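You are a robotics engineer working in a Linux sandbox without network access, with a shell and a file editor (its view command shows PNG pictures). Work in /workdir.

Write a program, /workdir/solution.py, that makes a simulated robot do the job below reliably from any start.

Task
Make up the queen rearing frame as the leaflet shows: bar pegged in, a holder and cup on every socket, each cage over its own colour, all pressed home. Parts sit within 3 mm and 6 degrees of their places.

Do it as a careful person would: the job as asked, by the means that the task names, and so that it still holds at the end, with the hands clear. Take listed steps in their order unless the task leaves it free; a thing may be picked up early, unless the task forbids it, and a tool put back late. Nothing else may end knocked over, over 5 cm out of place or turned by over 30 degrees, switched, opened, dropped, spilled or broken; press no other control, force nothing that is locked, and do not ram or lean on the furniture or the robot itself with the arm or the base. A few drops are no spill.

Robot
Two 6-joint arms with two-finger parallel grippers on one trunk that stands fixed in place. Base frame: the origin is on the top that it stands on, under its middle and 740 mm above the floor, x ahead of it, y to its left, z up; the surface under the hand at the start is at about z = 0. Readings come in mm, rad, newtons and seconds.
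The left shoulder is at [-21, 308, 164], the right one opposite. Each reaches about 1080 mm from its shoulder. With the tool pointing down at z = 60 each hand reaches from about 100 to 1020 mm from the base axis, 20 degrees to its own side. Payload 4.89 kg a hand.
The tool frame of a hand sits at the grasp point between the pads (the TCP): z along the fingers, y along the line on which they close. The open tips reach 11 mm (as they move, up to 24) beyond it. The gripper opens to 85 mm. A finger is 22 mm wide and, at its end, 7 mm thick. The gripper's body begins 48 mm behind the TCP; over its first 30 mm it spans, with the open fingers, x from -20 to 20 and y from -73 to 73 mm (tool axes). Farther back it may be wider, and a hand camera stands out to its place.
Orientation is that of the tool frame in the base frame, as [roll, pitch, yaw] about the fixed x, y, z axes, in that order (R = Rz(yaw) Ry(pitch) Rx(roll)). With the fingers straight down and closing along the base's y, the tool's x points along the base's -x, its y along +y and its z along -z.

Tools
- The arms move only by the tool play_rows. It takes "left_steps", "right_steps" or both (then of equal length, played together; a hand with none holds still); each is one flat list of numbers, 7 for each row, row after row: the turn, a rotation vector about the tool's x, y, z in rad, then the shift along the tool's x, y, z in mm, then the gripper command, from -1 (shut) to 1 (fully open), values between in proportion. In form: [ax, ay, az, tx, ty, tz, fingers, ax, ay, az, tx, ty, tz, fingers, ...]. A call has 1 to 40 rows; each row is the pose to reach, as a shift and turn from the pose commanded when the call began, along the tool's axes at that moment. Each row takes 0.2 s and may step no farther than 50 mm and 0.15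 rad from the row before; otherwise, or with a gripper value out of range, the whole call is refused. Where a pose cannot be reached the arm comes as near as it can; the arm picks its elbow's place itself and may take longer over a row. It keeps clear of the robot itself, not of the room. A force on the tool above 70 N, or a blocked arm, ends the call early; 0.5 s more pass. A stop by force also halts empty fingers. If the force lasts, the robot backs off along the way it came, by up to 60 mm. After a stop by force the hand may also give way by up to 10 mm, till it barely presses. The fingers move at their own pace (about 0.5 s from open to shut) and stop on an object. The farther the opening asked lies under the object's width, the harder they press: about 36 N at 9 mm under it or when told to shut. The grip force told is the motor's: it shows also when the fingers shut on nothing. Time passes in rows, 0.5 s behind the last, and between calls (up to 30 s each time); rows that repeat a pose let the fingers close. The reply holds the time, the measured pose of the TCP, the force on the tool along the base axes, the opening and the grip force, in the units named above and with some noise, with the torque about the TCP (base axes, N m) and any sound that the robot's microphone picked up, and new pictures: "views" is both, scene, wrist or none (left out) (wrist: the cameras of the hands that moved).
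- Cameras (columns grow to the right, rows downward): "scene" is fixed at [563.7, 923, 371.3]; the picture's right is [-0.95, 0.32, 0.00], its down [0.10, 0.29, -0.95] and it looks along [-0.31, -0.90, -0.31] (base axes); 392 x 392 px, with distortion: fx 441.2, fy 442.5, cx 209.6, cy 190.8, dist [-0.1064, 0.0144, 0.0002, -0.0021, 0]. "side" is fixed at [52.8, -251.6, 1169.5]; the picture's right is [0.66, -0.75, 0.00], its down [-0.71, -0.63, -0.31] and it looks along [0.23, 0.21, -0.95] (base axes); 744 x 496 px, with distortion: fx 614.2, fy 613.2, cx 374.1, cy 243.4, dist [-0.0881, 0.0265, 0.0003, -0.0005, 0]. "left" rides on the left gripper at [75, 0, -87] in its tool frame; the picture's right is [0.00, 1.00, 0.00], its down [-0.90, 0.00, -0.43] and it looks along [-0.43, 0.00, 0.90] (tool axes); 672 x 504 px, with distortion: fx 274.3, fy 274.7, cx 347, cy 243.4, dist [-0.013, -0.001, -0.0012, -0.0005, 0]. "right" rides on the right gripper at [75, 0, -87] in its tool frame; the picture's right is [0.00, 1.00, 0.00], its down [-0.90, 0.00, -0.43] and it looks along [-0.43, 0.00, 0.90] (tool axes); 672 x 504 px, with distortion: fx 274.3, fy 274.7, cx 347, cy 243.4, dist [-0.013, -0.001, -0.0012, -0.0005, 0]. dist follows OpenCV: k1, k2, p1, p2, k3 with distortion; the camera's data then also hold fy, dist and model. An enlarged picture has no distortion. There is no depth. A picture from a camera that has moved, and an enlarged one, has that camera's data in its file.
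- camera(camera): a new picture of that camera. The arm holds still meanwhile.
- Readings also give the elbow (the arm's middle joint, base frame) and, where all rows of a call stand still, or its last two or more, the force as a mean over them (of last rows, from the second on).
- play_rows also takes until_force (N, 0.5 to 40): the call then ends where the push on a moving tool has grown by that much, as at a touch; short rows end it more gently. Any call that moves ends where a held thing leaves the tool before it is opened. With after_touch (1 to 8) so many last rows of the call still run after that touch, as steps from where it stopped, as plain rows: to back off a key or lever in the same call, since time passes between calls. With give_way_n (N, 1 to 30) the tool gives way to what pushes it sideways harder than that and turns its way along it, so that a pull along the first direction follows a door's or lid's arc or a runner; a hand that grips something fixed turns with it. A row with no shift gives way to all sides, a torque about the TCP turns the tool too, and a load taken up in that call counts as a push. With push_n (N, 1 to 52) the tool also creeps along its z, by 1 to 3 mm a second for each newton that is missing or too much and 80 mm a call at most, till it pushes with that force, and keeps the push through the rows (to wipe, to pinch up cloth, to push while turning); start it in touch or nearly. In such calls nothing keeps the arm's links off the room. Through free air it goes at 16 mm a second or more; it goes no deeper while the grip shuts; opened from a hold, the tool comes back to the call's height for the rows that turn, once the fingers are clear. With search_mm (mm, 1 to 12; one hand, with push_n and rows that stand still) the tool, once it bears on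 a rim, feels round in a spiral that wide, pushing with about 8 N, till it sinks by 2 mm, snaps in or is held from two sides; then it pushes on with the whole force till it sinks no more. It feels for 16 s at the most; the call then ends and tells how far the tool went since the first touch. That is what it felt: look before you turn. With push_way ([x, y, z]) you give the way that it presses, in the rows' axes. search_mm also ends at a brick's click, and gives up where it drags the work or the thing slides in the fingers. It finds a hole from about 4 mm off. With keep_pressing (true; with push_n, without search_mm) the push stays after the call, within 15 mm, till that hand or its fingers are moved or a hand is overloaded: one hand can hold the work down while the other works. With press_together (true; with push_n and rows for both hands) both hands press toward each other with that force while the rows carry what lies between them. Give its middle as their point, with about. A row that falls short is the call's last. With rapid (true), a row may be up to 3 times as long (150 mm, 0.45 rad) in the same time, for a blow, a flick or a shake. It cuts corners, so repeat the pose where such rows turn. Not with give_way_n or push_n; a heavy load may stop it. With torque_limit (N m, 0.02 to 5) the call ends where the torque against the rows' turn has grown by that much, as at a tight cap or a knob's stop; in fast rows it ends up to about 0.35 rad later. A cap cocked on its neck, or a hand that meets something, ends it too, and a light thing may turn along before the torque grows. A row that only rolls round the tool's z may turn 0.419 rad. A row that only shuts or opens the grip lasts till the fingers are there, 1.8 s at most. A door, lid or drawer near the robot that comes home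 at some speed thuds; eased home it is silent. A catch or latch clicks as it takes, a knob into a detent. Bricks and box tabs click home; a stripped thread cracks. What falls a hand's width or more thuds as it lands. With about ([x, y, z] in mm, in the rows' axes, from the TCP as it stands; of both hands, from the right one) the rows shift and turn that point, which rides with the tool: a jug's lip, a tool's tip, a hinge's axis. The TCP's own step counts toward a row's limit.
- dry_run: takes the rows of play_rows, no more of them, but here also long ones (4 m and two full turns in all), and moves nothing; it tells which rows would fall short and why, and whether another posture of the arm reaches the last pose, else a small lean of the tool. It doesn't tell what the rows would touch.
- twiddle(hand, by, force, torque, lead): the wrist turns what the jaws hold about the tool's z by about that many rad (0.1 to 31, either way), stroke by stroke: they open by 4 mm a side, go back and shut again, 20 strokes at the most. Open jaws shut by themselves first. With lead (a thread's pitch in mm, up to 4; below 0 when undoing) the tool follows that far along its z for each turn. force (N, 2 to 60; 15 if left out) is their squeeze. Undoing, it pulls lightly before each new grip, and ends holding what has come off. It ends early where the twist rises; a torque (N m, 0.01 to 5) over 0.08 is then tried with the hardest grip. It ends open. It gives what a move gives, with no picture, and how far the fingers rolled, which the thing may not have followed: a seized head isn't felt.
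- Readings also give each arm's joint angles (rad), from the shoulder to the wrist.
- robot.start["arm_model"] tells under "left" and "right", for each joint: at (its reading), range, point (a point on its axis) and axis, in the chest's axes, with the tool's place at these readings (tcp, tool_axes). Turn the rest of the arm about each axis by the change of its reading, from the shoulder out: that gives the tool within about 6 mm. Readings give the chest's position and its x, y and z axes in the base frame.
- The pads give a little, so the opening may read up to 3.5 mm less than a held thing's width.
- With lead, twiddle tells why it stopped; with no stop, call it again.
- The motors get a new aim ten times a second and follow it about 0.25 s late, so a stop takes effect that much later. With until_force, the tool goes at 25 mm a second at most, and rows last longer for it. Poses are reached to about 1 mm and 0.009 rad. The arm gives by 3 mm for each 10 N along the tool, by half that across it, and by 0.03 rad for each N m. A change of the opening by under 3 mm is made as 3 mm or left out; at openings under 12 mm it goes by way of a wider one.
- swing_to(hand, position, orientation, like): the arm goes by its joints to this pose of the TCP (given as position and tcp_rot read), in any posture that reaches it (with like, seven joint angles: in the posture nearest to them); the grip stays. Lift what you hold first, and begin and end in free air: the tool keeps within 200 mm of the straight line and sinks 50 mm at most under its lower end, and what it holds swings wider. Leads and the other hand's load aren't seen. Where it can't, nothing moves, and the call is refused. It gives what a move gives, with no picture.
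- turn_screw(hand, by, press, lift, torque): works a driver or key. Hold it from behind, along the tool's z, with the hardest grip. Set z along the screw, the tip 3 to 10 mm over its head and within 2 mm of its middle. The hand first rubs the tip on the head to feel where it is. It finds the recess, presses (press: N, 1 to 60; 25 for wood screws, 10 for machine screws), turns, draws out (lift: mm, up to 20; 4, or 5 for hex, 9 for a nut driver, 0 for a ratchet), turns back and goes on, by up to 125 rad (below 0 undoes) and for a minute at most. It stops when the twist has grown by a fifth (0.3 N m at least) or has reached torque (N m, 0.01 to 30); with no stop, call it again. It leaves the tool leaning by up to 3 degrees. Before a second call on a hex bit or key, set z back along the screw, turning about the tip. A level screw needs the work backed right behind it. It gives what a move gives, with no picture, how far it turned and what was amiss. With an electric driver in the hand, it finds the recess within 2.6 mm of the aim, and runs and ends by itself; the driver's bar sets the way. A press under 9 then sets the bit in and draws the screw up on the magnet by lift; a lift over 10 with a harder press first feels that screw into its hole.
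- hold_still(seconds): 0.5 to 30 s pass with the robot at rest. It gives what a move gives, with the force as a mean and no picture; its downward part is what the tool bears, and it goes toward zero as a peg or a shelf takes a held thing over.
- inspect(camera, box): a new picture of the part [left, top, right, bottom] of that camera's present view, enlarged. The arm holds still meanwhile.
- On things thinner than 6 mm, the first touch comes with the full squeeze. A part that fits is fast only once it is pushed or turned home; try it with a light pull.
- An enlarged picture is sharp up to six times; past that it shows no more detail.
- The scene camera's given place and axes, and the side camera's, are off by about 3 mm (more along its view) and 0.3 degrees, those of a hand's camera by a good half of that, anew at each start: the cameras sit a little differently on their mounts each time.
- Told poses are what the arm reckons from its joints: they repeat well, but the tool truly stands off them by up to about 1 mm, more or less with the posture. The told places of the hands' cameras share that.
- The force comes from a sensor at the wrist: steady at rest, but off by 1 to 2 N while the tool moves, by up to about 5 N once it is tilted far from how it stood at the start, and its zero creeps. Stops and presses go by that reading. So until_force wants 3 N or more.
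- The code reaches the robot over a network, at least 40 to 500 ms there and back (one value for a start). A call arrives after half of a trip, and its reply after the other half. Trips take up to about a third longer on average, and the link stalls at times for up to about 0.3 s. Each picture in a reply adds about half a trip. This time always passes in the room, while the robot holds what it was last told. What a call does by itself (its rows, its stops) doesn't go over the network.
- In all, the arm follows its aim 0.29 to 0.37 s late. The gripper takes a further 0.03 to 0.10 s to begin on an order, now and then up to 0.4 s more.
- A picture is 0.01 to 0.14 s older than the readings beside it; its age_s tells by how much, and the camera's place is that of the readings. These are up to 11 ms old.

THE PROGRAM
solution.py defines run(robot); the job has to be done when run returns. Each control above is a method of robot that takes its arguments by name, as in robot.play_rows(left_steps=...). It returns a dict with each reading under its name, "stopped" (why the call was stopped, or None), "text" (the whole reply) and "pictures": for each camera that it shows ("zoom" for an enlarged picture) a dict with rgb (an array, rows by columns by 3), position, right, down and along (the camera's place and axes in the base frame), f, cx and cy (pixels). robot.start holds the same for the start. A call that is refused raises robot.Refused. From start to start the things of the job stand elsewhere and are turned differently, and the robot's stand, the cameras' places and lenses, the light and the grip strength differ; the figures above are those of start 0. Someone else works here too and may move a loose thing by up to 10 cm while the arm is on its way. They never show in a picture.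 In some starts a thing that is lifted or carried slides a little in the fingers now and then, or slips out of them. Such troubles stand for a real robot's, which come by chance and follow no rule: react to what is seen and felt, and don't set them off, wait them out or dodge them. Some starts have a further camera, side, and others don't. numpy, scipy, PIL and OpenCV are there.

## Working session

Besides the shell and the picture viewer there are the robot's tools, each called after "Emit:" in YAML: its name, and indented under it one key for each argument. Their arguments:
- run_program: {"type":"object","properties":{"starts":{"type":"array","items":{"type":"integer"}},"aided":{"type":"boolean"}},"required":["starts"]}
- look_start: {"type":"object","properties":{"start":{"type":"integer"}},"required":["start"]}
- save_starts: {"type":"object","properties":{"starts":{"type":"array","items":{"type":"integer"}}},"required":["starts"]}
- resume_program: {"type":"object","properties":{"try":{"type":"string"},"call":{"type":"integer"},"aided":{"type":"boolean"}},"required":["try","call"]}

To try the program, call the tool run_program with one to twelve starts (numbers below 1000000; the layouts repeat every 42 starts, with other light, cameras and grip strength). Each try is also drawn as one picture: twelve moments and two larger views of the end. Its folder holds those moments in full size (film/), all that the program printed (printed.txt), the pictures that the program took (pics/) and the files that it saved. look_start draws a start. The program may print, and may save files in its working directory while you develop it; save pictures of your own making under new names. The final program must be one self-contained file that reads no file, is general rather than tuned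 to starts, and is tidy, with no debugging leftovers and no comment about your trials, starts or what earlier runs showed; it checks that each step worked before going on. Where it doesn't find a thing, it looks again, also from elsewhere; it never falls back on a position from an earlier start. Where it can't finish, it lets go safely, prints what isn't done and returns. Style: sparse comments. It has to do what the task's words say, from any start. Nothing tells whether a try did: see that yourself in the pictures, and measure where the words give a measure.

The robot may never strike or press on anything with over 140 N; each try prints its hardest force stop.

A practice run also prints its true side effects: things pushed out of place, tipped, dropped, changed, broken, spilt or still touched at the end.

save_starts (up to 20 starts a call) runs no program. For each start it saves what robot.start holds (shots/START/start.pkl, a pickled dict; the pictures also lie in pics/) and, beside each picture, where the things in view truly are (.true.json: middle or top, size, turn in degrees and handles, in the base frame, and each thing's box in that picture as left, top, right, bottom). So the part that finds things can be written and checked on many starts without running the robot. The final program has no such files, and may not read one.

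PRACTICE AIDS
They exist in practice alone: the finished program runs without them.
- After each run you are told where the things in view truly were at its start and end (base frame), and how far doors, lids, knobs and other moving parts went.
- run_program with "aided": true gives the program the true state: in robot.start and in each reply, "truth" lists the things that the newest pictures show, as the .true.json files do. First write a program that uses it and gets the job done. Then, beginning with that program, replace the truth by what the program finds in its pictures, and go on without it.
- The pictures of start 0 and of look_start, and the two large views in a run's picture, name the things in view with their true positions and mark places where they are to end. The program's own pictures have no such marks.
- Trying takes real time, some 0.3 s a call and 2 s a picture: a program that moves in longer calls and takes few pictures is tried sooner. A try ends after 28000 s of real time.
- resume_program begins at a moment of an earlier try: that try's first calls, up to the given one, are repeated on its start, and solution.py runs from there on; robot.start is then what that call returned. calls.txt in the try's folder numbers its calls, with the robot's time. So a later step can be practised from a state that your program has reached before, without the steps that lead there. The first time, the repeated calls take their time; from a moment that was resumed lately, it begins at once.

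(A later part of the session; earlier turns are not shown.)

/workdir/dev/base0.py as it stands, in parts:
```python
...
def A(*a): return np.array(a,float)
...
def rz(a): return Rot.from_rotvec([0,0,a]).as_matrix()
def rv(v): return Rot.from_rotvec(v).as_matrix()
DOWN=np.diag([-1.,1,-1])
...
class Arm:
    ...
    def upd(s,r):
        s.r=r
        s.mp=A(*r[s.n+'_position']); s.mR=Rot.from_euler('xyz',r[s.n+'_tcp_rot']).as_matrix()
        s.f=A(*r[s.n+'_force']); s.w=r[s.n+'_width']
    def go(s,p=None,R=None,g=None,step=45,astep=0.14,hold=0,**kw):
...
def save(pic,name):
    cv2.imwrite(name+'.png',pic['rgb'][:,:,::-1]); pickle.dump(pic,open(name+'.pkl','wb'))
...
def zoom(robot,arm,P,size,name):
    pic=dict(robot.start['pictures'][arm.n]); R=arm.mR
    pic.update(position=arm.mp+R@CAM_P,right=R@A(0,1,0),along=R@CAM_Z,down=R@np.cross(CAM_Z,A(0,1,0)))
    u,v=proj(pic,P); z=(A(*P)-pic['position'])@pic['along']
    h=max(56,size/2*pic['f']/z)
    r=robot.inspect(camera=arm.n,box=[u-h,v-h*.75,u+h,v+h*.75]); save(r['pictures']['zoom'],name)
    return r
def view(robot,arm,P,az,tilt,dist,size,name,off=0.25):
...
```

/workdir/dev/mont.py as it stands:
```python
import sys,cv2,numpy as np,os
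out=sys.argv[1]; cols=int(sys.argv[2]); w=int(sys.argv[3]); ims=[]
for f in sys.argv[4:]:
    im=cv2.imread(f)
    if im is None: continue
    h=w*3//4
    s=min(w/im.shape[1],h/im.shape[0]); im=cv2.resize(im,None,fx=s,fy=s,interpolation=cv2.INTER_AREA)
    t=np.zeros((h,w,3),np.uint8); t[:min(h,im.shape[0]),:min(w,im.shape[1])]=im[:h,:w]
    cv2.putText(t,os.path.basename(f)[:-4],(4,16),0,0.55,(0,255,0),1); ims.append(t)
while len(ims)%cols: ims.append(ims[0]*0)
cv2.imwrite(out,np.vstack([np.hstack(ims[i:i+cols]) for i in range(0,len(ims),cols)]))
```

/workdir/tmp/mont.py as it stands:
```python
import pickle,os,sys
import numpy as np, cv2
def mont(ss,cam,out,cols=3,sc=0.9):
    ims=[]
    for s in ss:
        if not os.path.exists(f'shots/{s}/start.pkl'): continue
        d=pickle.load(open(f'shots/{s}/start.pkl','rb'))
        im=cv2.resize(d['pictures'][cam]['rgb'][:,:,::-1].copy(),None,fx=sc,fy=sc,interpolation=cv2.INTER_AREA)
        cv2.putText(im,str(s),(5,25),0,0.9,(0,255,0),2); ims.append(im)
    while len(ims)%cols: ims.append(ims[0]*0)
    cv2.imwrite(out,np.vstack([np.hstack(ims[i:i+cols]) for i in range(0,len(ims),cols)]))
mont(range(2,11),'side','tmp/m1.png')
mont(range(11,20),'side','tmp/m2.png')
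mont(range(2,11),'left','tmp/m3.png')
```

View /workdir/tmp/a.png

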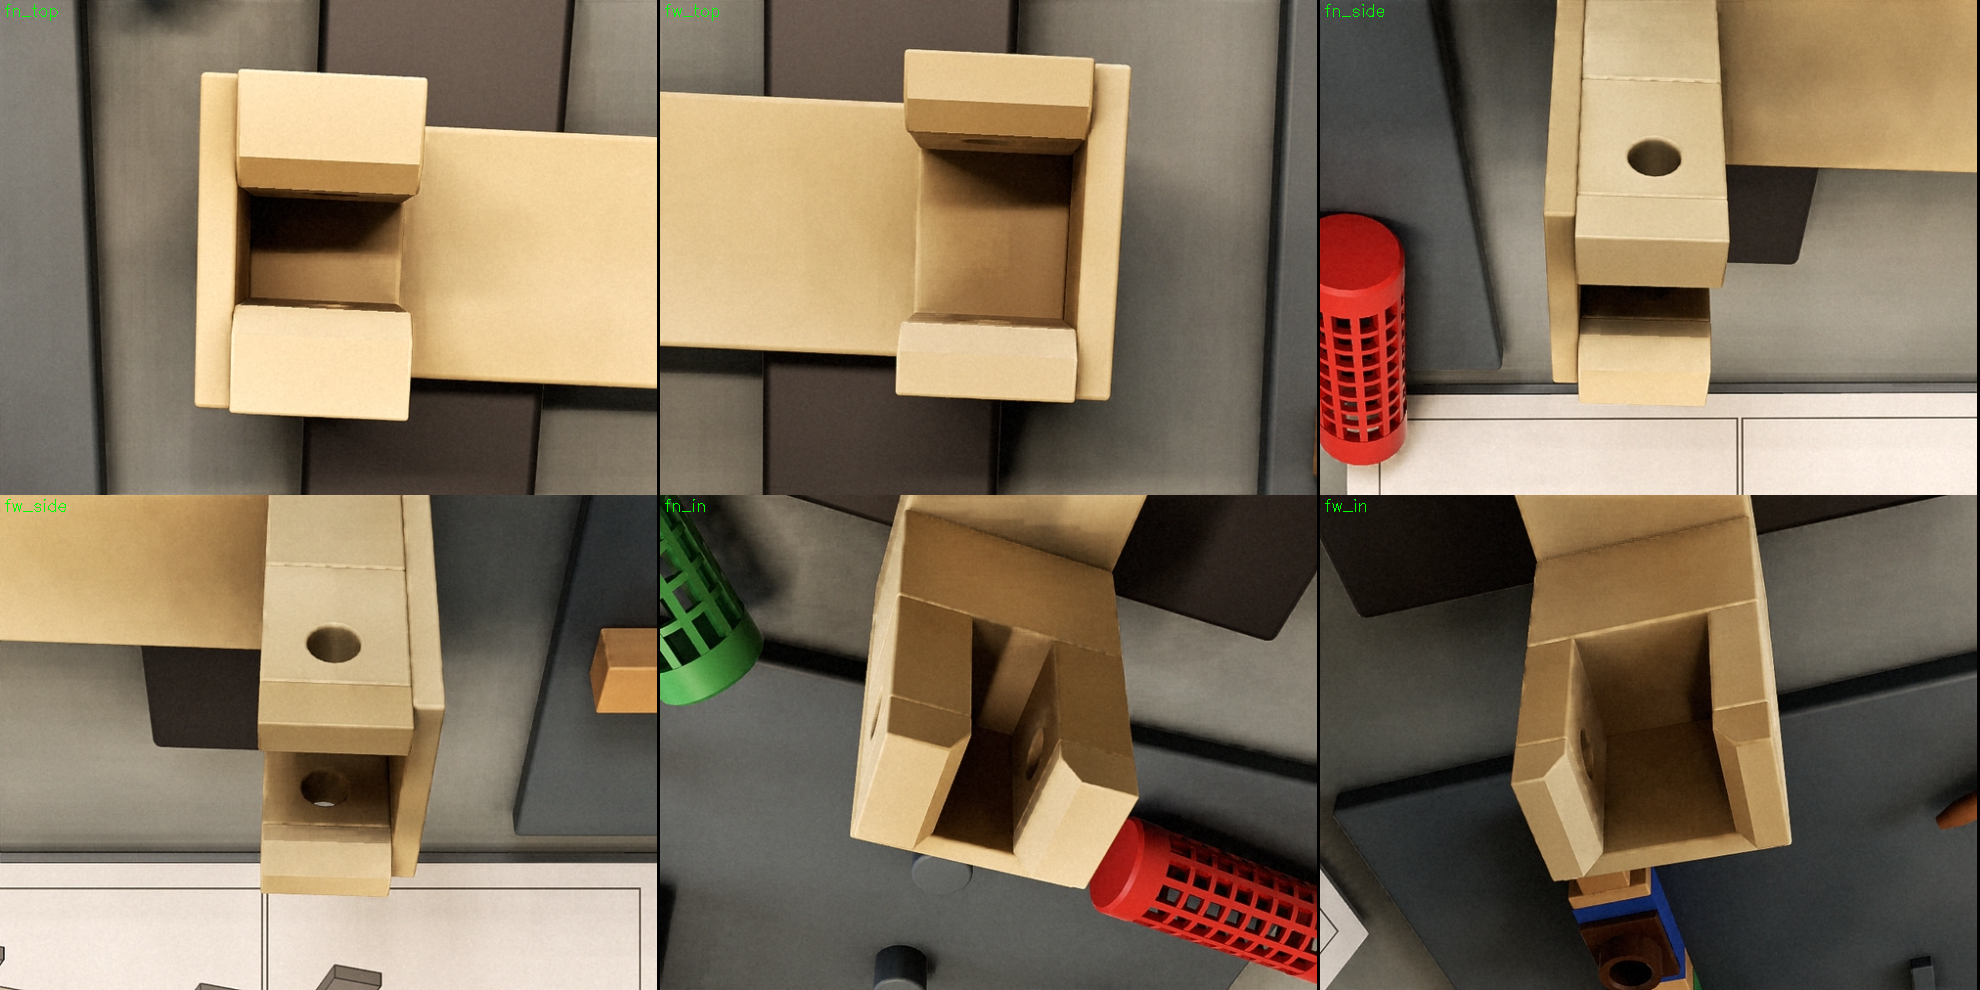

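View /workdir/tmp/b.png

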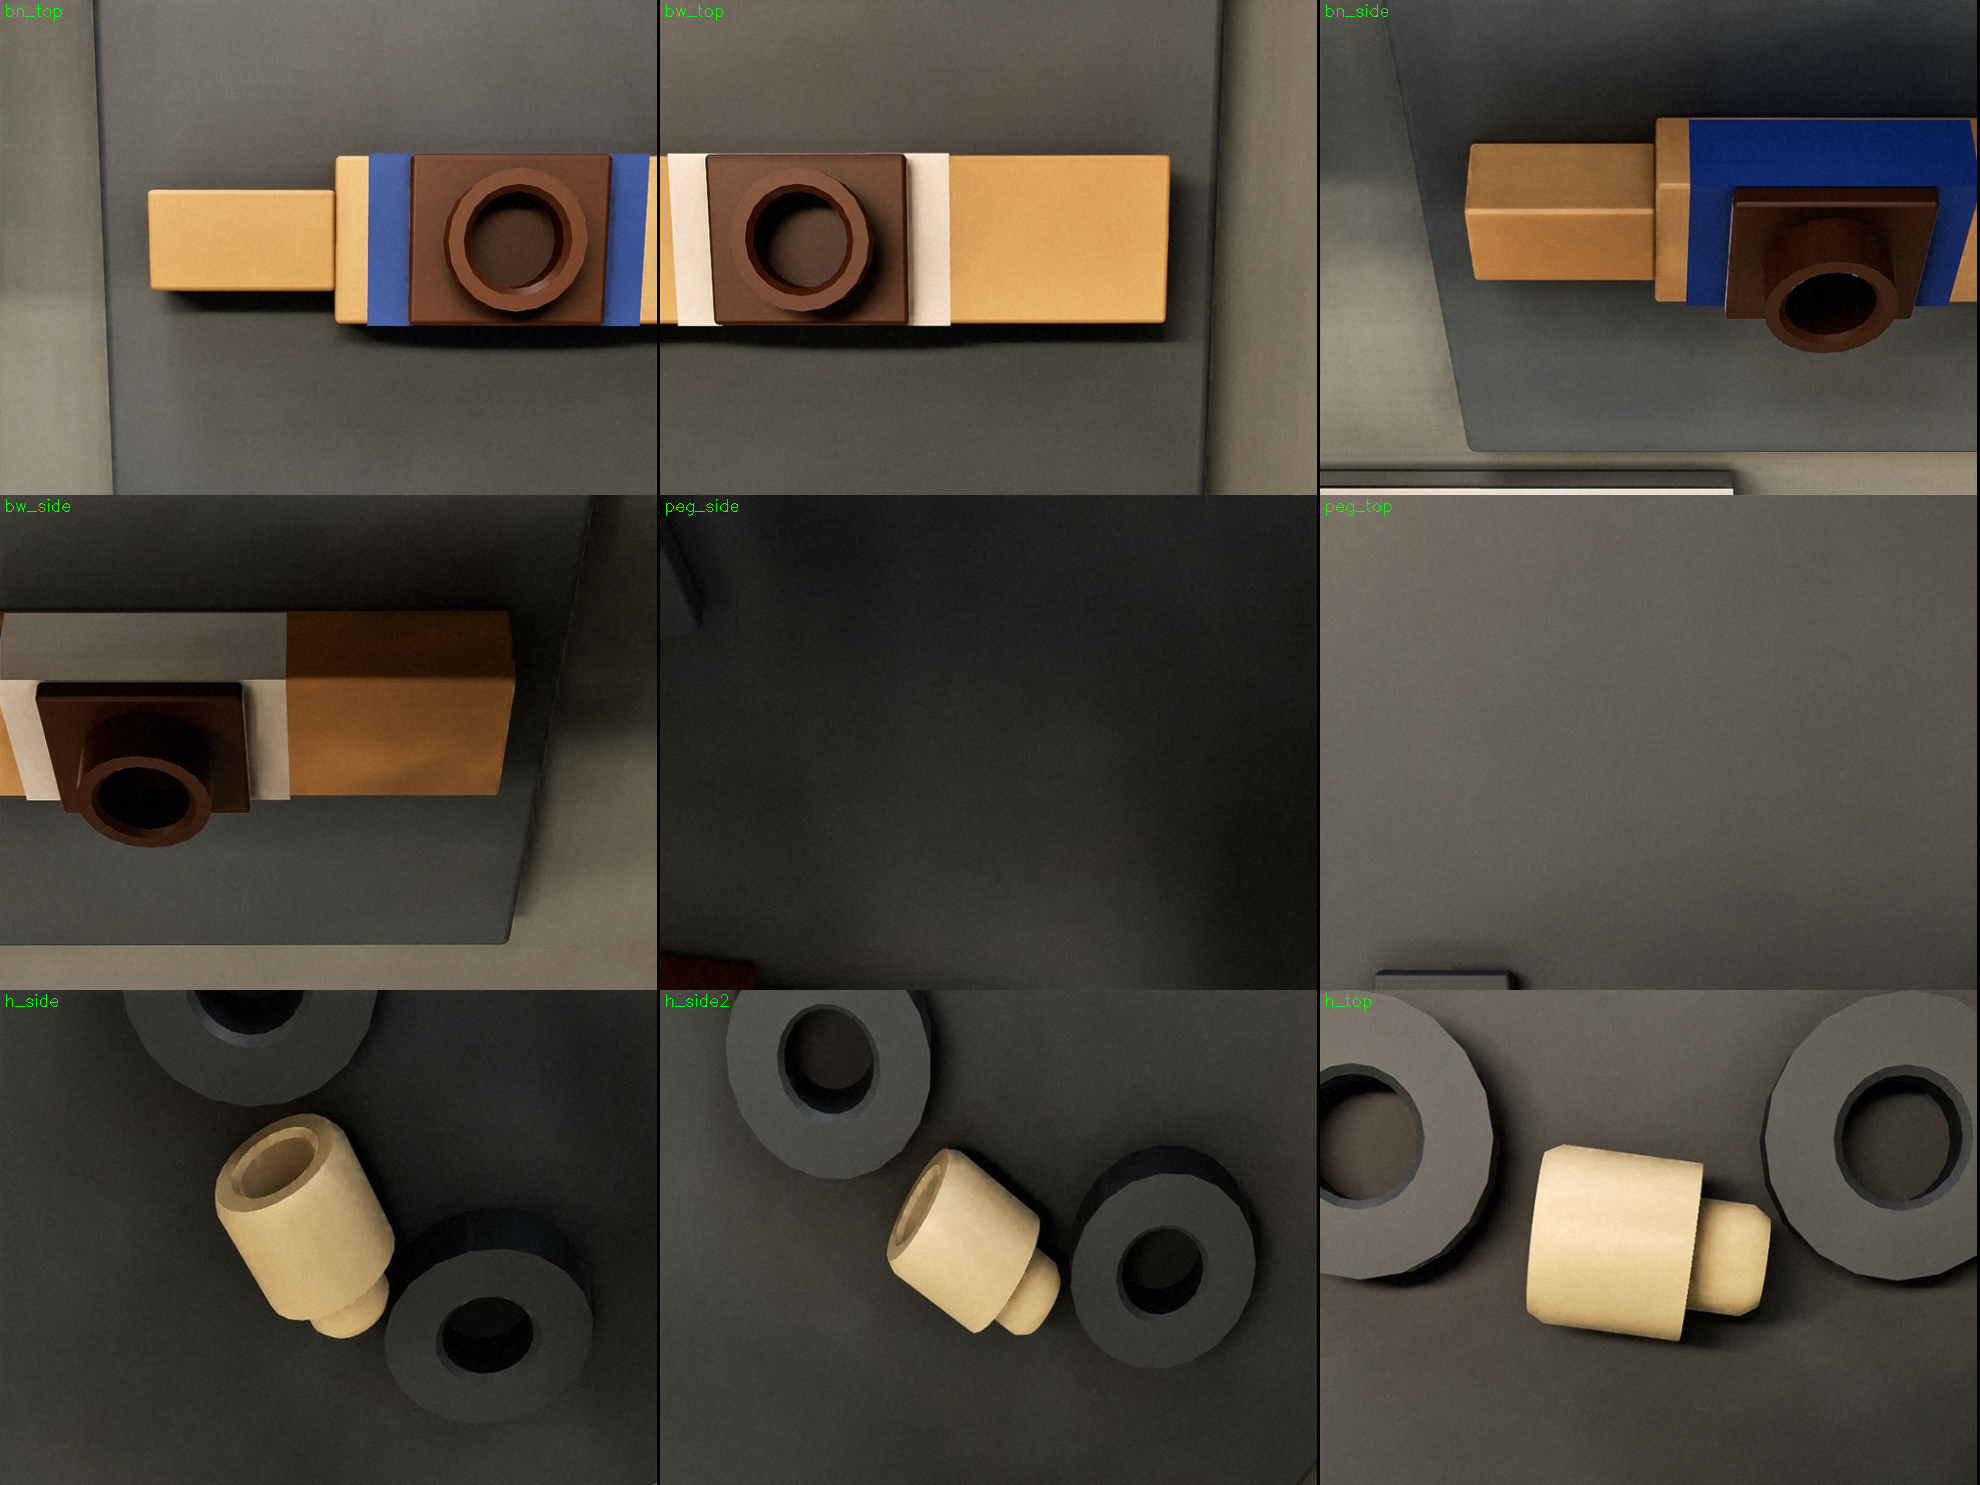

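```bash
cd /workdir
cat > dev/e1.py <<'E'
import time
def run(robot):
    t0=time.time()
    L=Arm(robot,'left'); Rr=Arm(robot,'right')
    view(robot,L,[359,218,15],0,0,190,80,'peg_top')
    view(robot,L,[359,218,15],-1.15,0,190,80,'peg_top2')
    view(robot,L,[359,218,15],-1.15,0.8,190,80,'peg_side')
    view(robot,L,[400,330,10],0,0.1,250,150,'pegholes')
    L.go([400,350,300],DOWN)
    print(time.time()-t0,L.r['clock'])
    R=Rr
    view(robot,R,[397,-287,17],0,0,150,50,'c_top')
    view(robot,R,[397,-287,17],0,0.9,160,50,'c_side')
    view(robot,R,[498,-259,20],0,0,190,90,'g_top')
    view(robot,R,[498,-259,20],1.3,0.8,160,90,'g_side')
    view(robot,R,[498,-259,20],-1.0,0.8,160,90,'g_side2')
    view(robot,R,[400,-260,10],0,0.2,300,350,'matR')
    print(time.time()-t0,R.r['clock'])
    R.go([420,-200,280],DOWN)
    # right camera looks horizontally along +y at the left gripper
    R.go([400,-120,250],rz(np.pi/2)@rv([0,-1.125,0])@DOWN,hold=2); print(R.r['text'])
    for nm,az in (('a',np.pi/2),('b',0)):
        L.go([400,150,290],rz(-az)@DOWN)
        for g in ((1,0,-0.5,-1) if nm=='a' else (-1,1)):
            r=L.go(g=g,hold=5); print(nm,g,L.w,L.mp)
            R.upd(r); r=robot.camera(camera='right'); save(r['pictures']['right'],'grip%s%d'%(nm,g*10))
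            zoom(robot,R,L.mp+A(0,0,60),280,'gz%s%d'%(nm,g*10))
            pickle.dump((L.mp,L.mR,L.w),open('gz%s%d.pose'%(nm,g*10),'wb'))
    print(time.time()-t0,R.r['clock'])
E
cat dev/base0.py dev/e1.py > solution.py
```

```text
(no output)
```

Emit:
run_program:
  starts: [0]

```text
start 0: the program ran to its end; ended at 91 s after 63 calls; force stops 0; side effects: none; picture: runs/007_start0/film.png
truly, at the start (base frame, mm): rearing frame middle [426.0, 26.0, 41.0], turned -93.0 degrees; cell bar middle [465.0, 335.0, 19.0], turned -90.0 degrees; locking peg middle [359.0, 218.0, 15.0], turned -66.0 degrees; locking peg middle [363.0, 399.0, 15.0], turned 93.0 degrees; cell cup middle [363.0, -285.0, 17.0], turned 75.0 degrees; cell cup middle [495.0, -372.0, 17.0], turned -14.0 degrees; cell cup middle [418.0, -333.0, 17.0], turned 64.0 degrees; cell cup middle [397.0, -287.0, 17.0], turned 36.0 degrees; cell cup middle [339.0, -169.0, 17.0], turned -104.0 degrees; cup holder middle [298.0, 412.0, 16.0], turned 66.0 degrees; queen cage middle [498.0, -259.0, 20.0], turned -166.0 degrees; cup holder middle [178.0, 407.0, 8.0], turned -113.0 degrees; queen cage middle [222.0, -428.0, 11.0], turned -124.0 degrees; cup holder middle [293.0, 257.0, 16.0], turned 12.0 degrees; queen cage middle [501.0, -167.0, 20.0], turned -99.0 degrees; cup holder middle [219.0, 232.0, 8.0], turned -172.0 degrees
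truly, at the end (base frame, mm): rearing frame middle [426.0, 26.0, 41.0], turned -93.0 degrees; cell bar middle [465.0, 335.0, 19.0], turned -90.0 degrees; locking peg middle [359.0, 218.0, 15.0], turned -66.0 degrees; locking peg middle [363.0, 399.0, 15.0], turned 93.0 degrees; cell cup middle [363.0, -285.0, 17.0], turned 75.0 degrees; cell cup middle [495.0, -372.0, 17.0], turned -14.0 degrees; cell cup middle [418.0, -333.0, 17.0], turned 64.0 degrees; cell cup middle [397.0, -287.0, 17.0], turned 36.0 degrees; cell cup middle [339.0, -169.0, 17.0], turned -104.0 degrees; cup holder middle [298.0, 412.0, 16.0], turned 66.0 degrees; queen cage middle [498.0, -259.0, 20.0], turned -166.0 degrees; cup holder middle [178.0, 407.0, 8.0], turned -113.0 degrees; queen cage middle [222.0, -428.0, 11.0], turned -124.0 degrees; cup holder middle [293.0, 257.0, 16.0], turned 12.0 degrees; queen cage middle [501.0, -167.0, 20.0], turned -99.0 degrees; cup holder middle [219.0, 232.0, 8.0], turned -172.0 degrees
peg_top [416. 218. 105.]
peg_top2 [382. 166. 105.]
peg_side [349. 241. 118.]
pegholes [441. 330. 165.]
15.559715509414673 24.4
c_top [ 454. -287.   67.]
c_side [ 385. -287.   99.]
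g_top [ 555. -259.  110.]
g_side [ 497. -263.  102.]
g_side2 [ 496. -256.  102.]
matR [ 416. -260.  217.]
38.38357639312744 60.2
clock: 66.0
left_position: [400.2, 350.0, 300.4]
left_tcp_rot: [-3.138, 0.002, 3.138]
left_force: [0.5, 0.2, -0.3]
left_mean force: [0.43, 0.16, -0.27]
left_ft_torque: [-0.03, 0.07, -0.02]
left_width: 85.0
left_grip_force: 0.1
left_joint angles: [-0.195, -0.417, 0.0, 2.012, 1.597, 1.567, -0.199]
left_elbow: [-107.0, 380.0, 553.1]
right_position: [400.3, -120.2, 319.2]
right_tcp_rot: [-3.14, 1.126, -1.572]
right_force: [2.0, 5.3, 2.0]
right_mean force: [2.05, 5.63, 1.73]
right_ft_torque: [-0.51, 0.14, 0.24]
right_width: 85.0
right_grip_force: 0.1
right_joint angles: [-0.159, -0.36, 0.0, 2.208, 1.534, 0.469, -1.922]
right_elbow: [-86.0, -388.9, 562.1]
right joints allow a turn about the tool's z of: [4.887, -1.047]
chest position: [-0.2, -0.1, 164.1]
chest axes: [[1.0, 0.0, 0.0], [0.0, 1.0, 0.0], [0.0, 0.0, 1.0]]
a 1 85.0 [399.9 149.8 289.9]
a 0 42.3 [399.9 149.8 289.9]
a -0.5 21.7 [399.8 149.8 289.9]
a -1 0.0 [399.8 149.8 289.8]
b -1 0.0 [399.7 149.8 290.1]
b 1 85.0 [399.7 149.8 290.1]
62.49408721923828 90.2
```

```bash
cd /workdir; d=runs/007_start0; python3 dev/mont.py tmp/a.png 3 660 $d/peg*.png $d/c_*.png $d/g_*.png; python3 dev/mont.py tmp/b.png 3 660 $d/gz*.png $d/gripa10.png $d/matR.png $d/gripb10.png; python3 - <<'E'
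import json,glob
for f in sorted(glob.glob('/workdir/runs/007_start0/pics/*zoom.json'))[:11]:
    j=json.load(open(f)); print(f[-13:],j['position'],j['along'],j['f'],j['cx'],j['cy'])
E
```

```text
004_zoom.json [359.5, 217.9, 206.1] [0.2514, 0.0023, -0.9679] 1543.6 340.3 648.8
010_zoom.json [358.9, 217.1, 206.4] [0.1022, -0.223, -0.9694] 1548.2 335.4 641.1
015_zoom.json [303.3, 342.5, 149.6] [0.3544, -0.7905, -0.4996] 1548.2 336.9 648.5
020_zoom.json [376.0, 330.2, 260.1] [0.3446, 0.0002, -0.9387] 1081.5 338.3 530.2
026_zoom.json [397.1, -286.4, 168.4] [0.249, -0.0006, -0.9685] 1642.7 335.1 671.8
031_zoom.json [271.1, -286.3, 186.4] [0.9125, -0.0026, -0.4092] 1635.7 336.4 1170.0
036_zoom.json [498.7, -258.0, 280.3] [0.2473, -0.0028, -0.969] 1642.7 335.7 674.7
041_zoom.json [466.2, -370.8, 201.7] [0.2351, 0.8345, -0.4984] 1406.6 333.3 987.0
046_zoom.json [435.6, -161.3, 201.1] [0.4724, -0.729, -0.4955] 1399.2 336.8 990.5
051_zoom.json [340.8, -259.4, 374.6] [0.4354, 0.0005, -0.9003] 670.9 337.2 453.4
059_zoom.json [399.4, -232.8, 289.7] [0.0026, 1.0, -0.0012] 909.3 332.7 106.7
```

View /workdir/tmp/a.png

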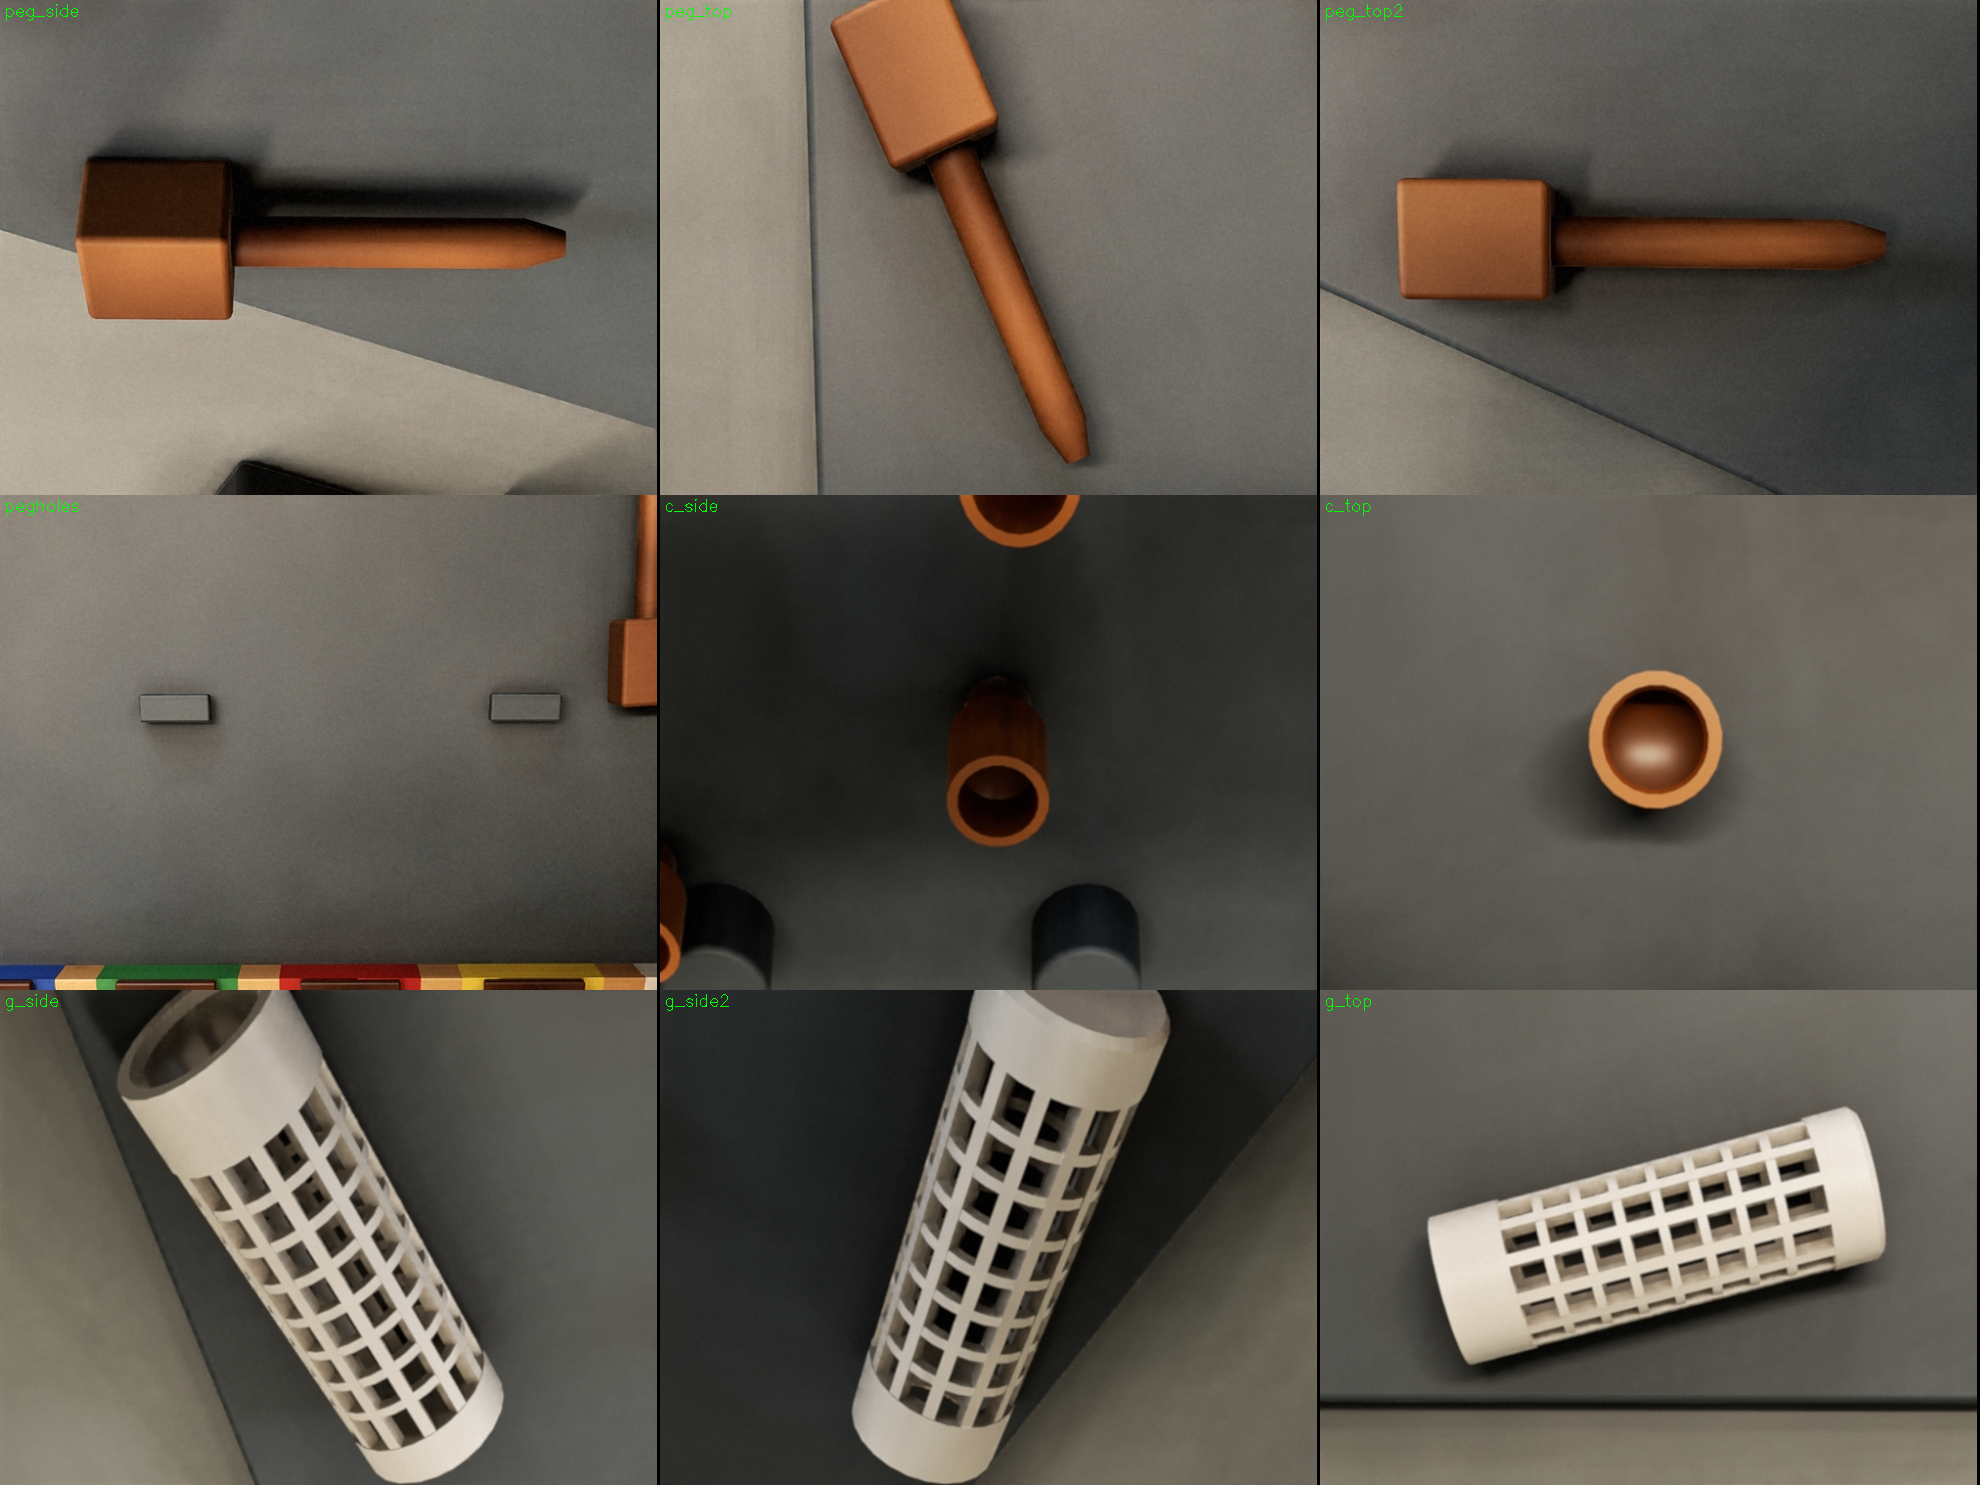

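View /workdir/tmp/b.png

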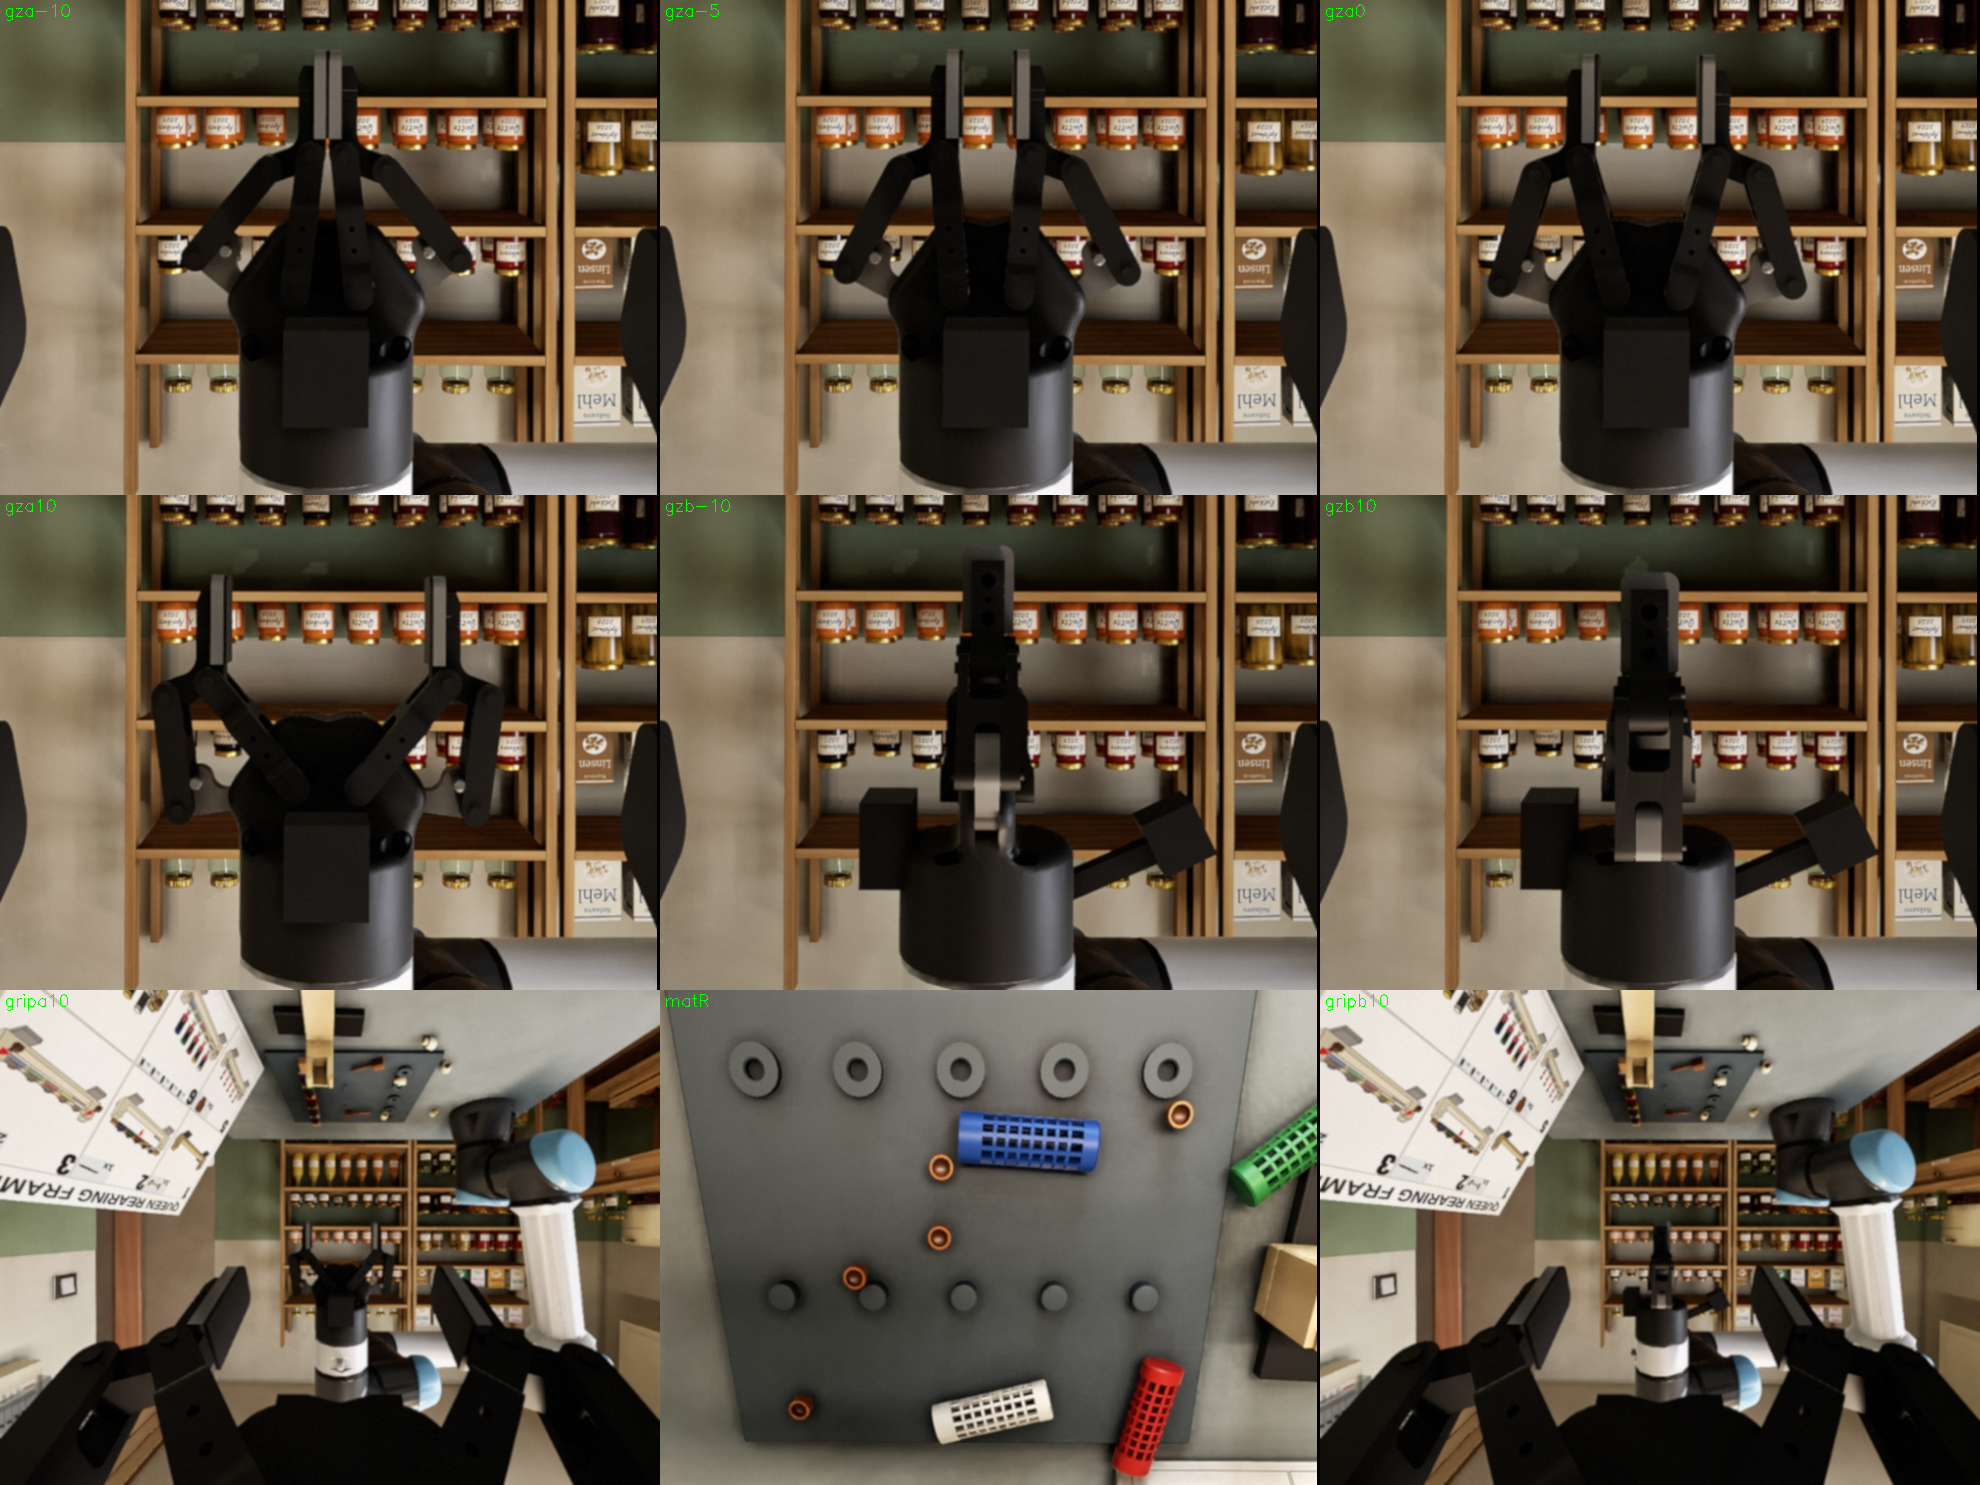

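```bash
cd /workdir; cat > dev/rect.py <<'E'
import numpy as np,cv2,pickle
def A(*a): return np.array(a,float)
def rect(f,o,ex,ey,xr,yr,s=10,tick=5,gam=0.7):
    p=pickle.load(open(f,'rb')) if isinstance(f,str) else f
    X,Y=np.meshgrid(np.arange(xr[0],xr[1],1/s),np.arange(yr[1],yr[0],-1/s))
    P=A(*o)+X[...,None]*A(*ex)+Y[...,None]*A(*ey)-p['position']
    z=P@p['along']; u=p['cx']+p['f']*(P@p['right'])/z; v=p['cy']+p['f']*(P@p['down'])/z
    im=cv2.remap(p['rgb'][:,:,::-1].copy(),u.astype('f4'),v.astype('f4'),cv2.INTER_LINEAR)
    im=((im/255.)**gam*255).astype('u1')
    ov=im.copy()
    for x in range(int(np.ceil(xr[0]/tick))*tick,xr[1],tick):
        c=int((x-xr[0])*s); cv2.line(ov,(c,0),(c,im.shape[0]),(255,255,0),1); cv2.putText(im,str(x),(c-8,12),0,0.4,(0,255,0),1);cv2.putText(ov,str(x),(c-8,12),0,0.4,(0,255,0),1)
    for y in range(int(np.ceil(yr[0]/tick))*tick,yr[1],tick):
        c=int((yr[1]-y)*s); cv2.line(ov,(0,c),(im.shape[1],c),(255,255,0),1); cv2.putText(im,str(y),(0,c+4),0,0.4,(0,255,0),1);cv2.putText(ov,str(y),(0,c+4),0,0.4,(0,255,0),1)
    return cv2.addWeighted(im,0.65,ov,0.35,0)
def tile(ims,cols,out):
    h=max(i.shape[0] for i in ims); w=max(i.shape[1] for i in ims)
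    ims=[np.pad(i,((0,h-i.shape[0]),(0,w-i.shape[1]),(0,0))) for i in ims]
    while len(ims)%cols: ims.append(ims[0]*0)
    cv2.imwrite(out,np.vstack([np.hstack(ims[i:i+cols]) for i in range(0,len(ims),cols)]))
E
cat > tmp/r1.py <<'E'
import sys; sys.path.insert(0,'dev')
from rect import *
d='runs/006_start0/'
a=np.radians(-92.6); u=A(np.cos(a),np.sin(a),0); v=A(-u[1],u[0],0); z=A(0,0,1); c=A(426,26,0)
tile([rect(d+'fn_top.pkl',c+82*z,u,v,(95,150),(-25,25)),rect(d+'fw_top.pkl',c+82*z,u,v,(-150,-95),(-25,25)),
rect(d+'fn_side.pkl',c-19*v,u,z,(95,150),(35,85)),rect(d+'fw_side.pkl',c-19*v,u,z,(-150,-95),(35,85)),
rect(d+'fn_in.pkl',c+111*u,v,z,(-27,28),(20,85)),rect(d+'fw_in.pkl',c-111*u,v,z,(-27,28),(20,85))],3,'tmp/a.png')
E
python3 tmp/r1.py
```

```text
(no output)
```

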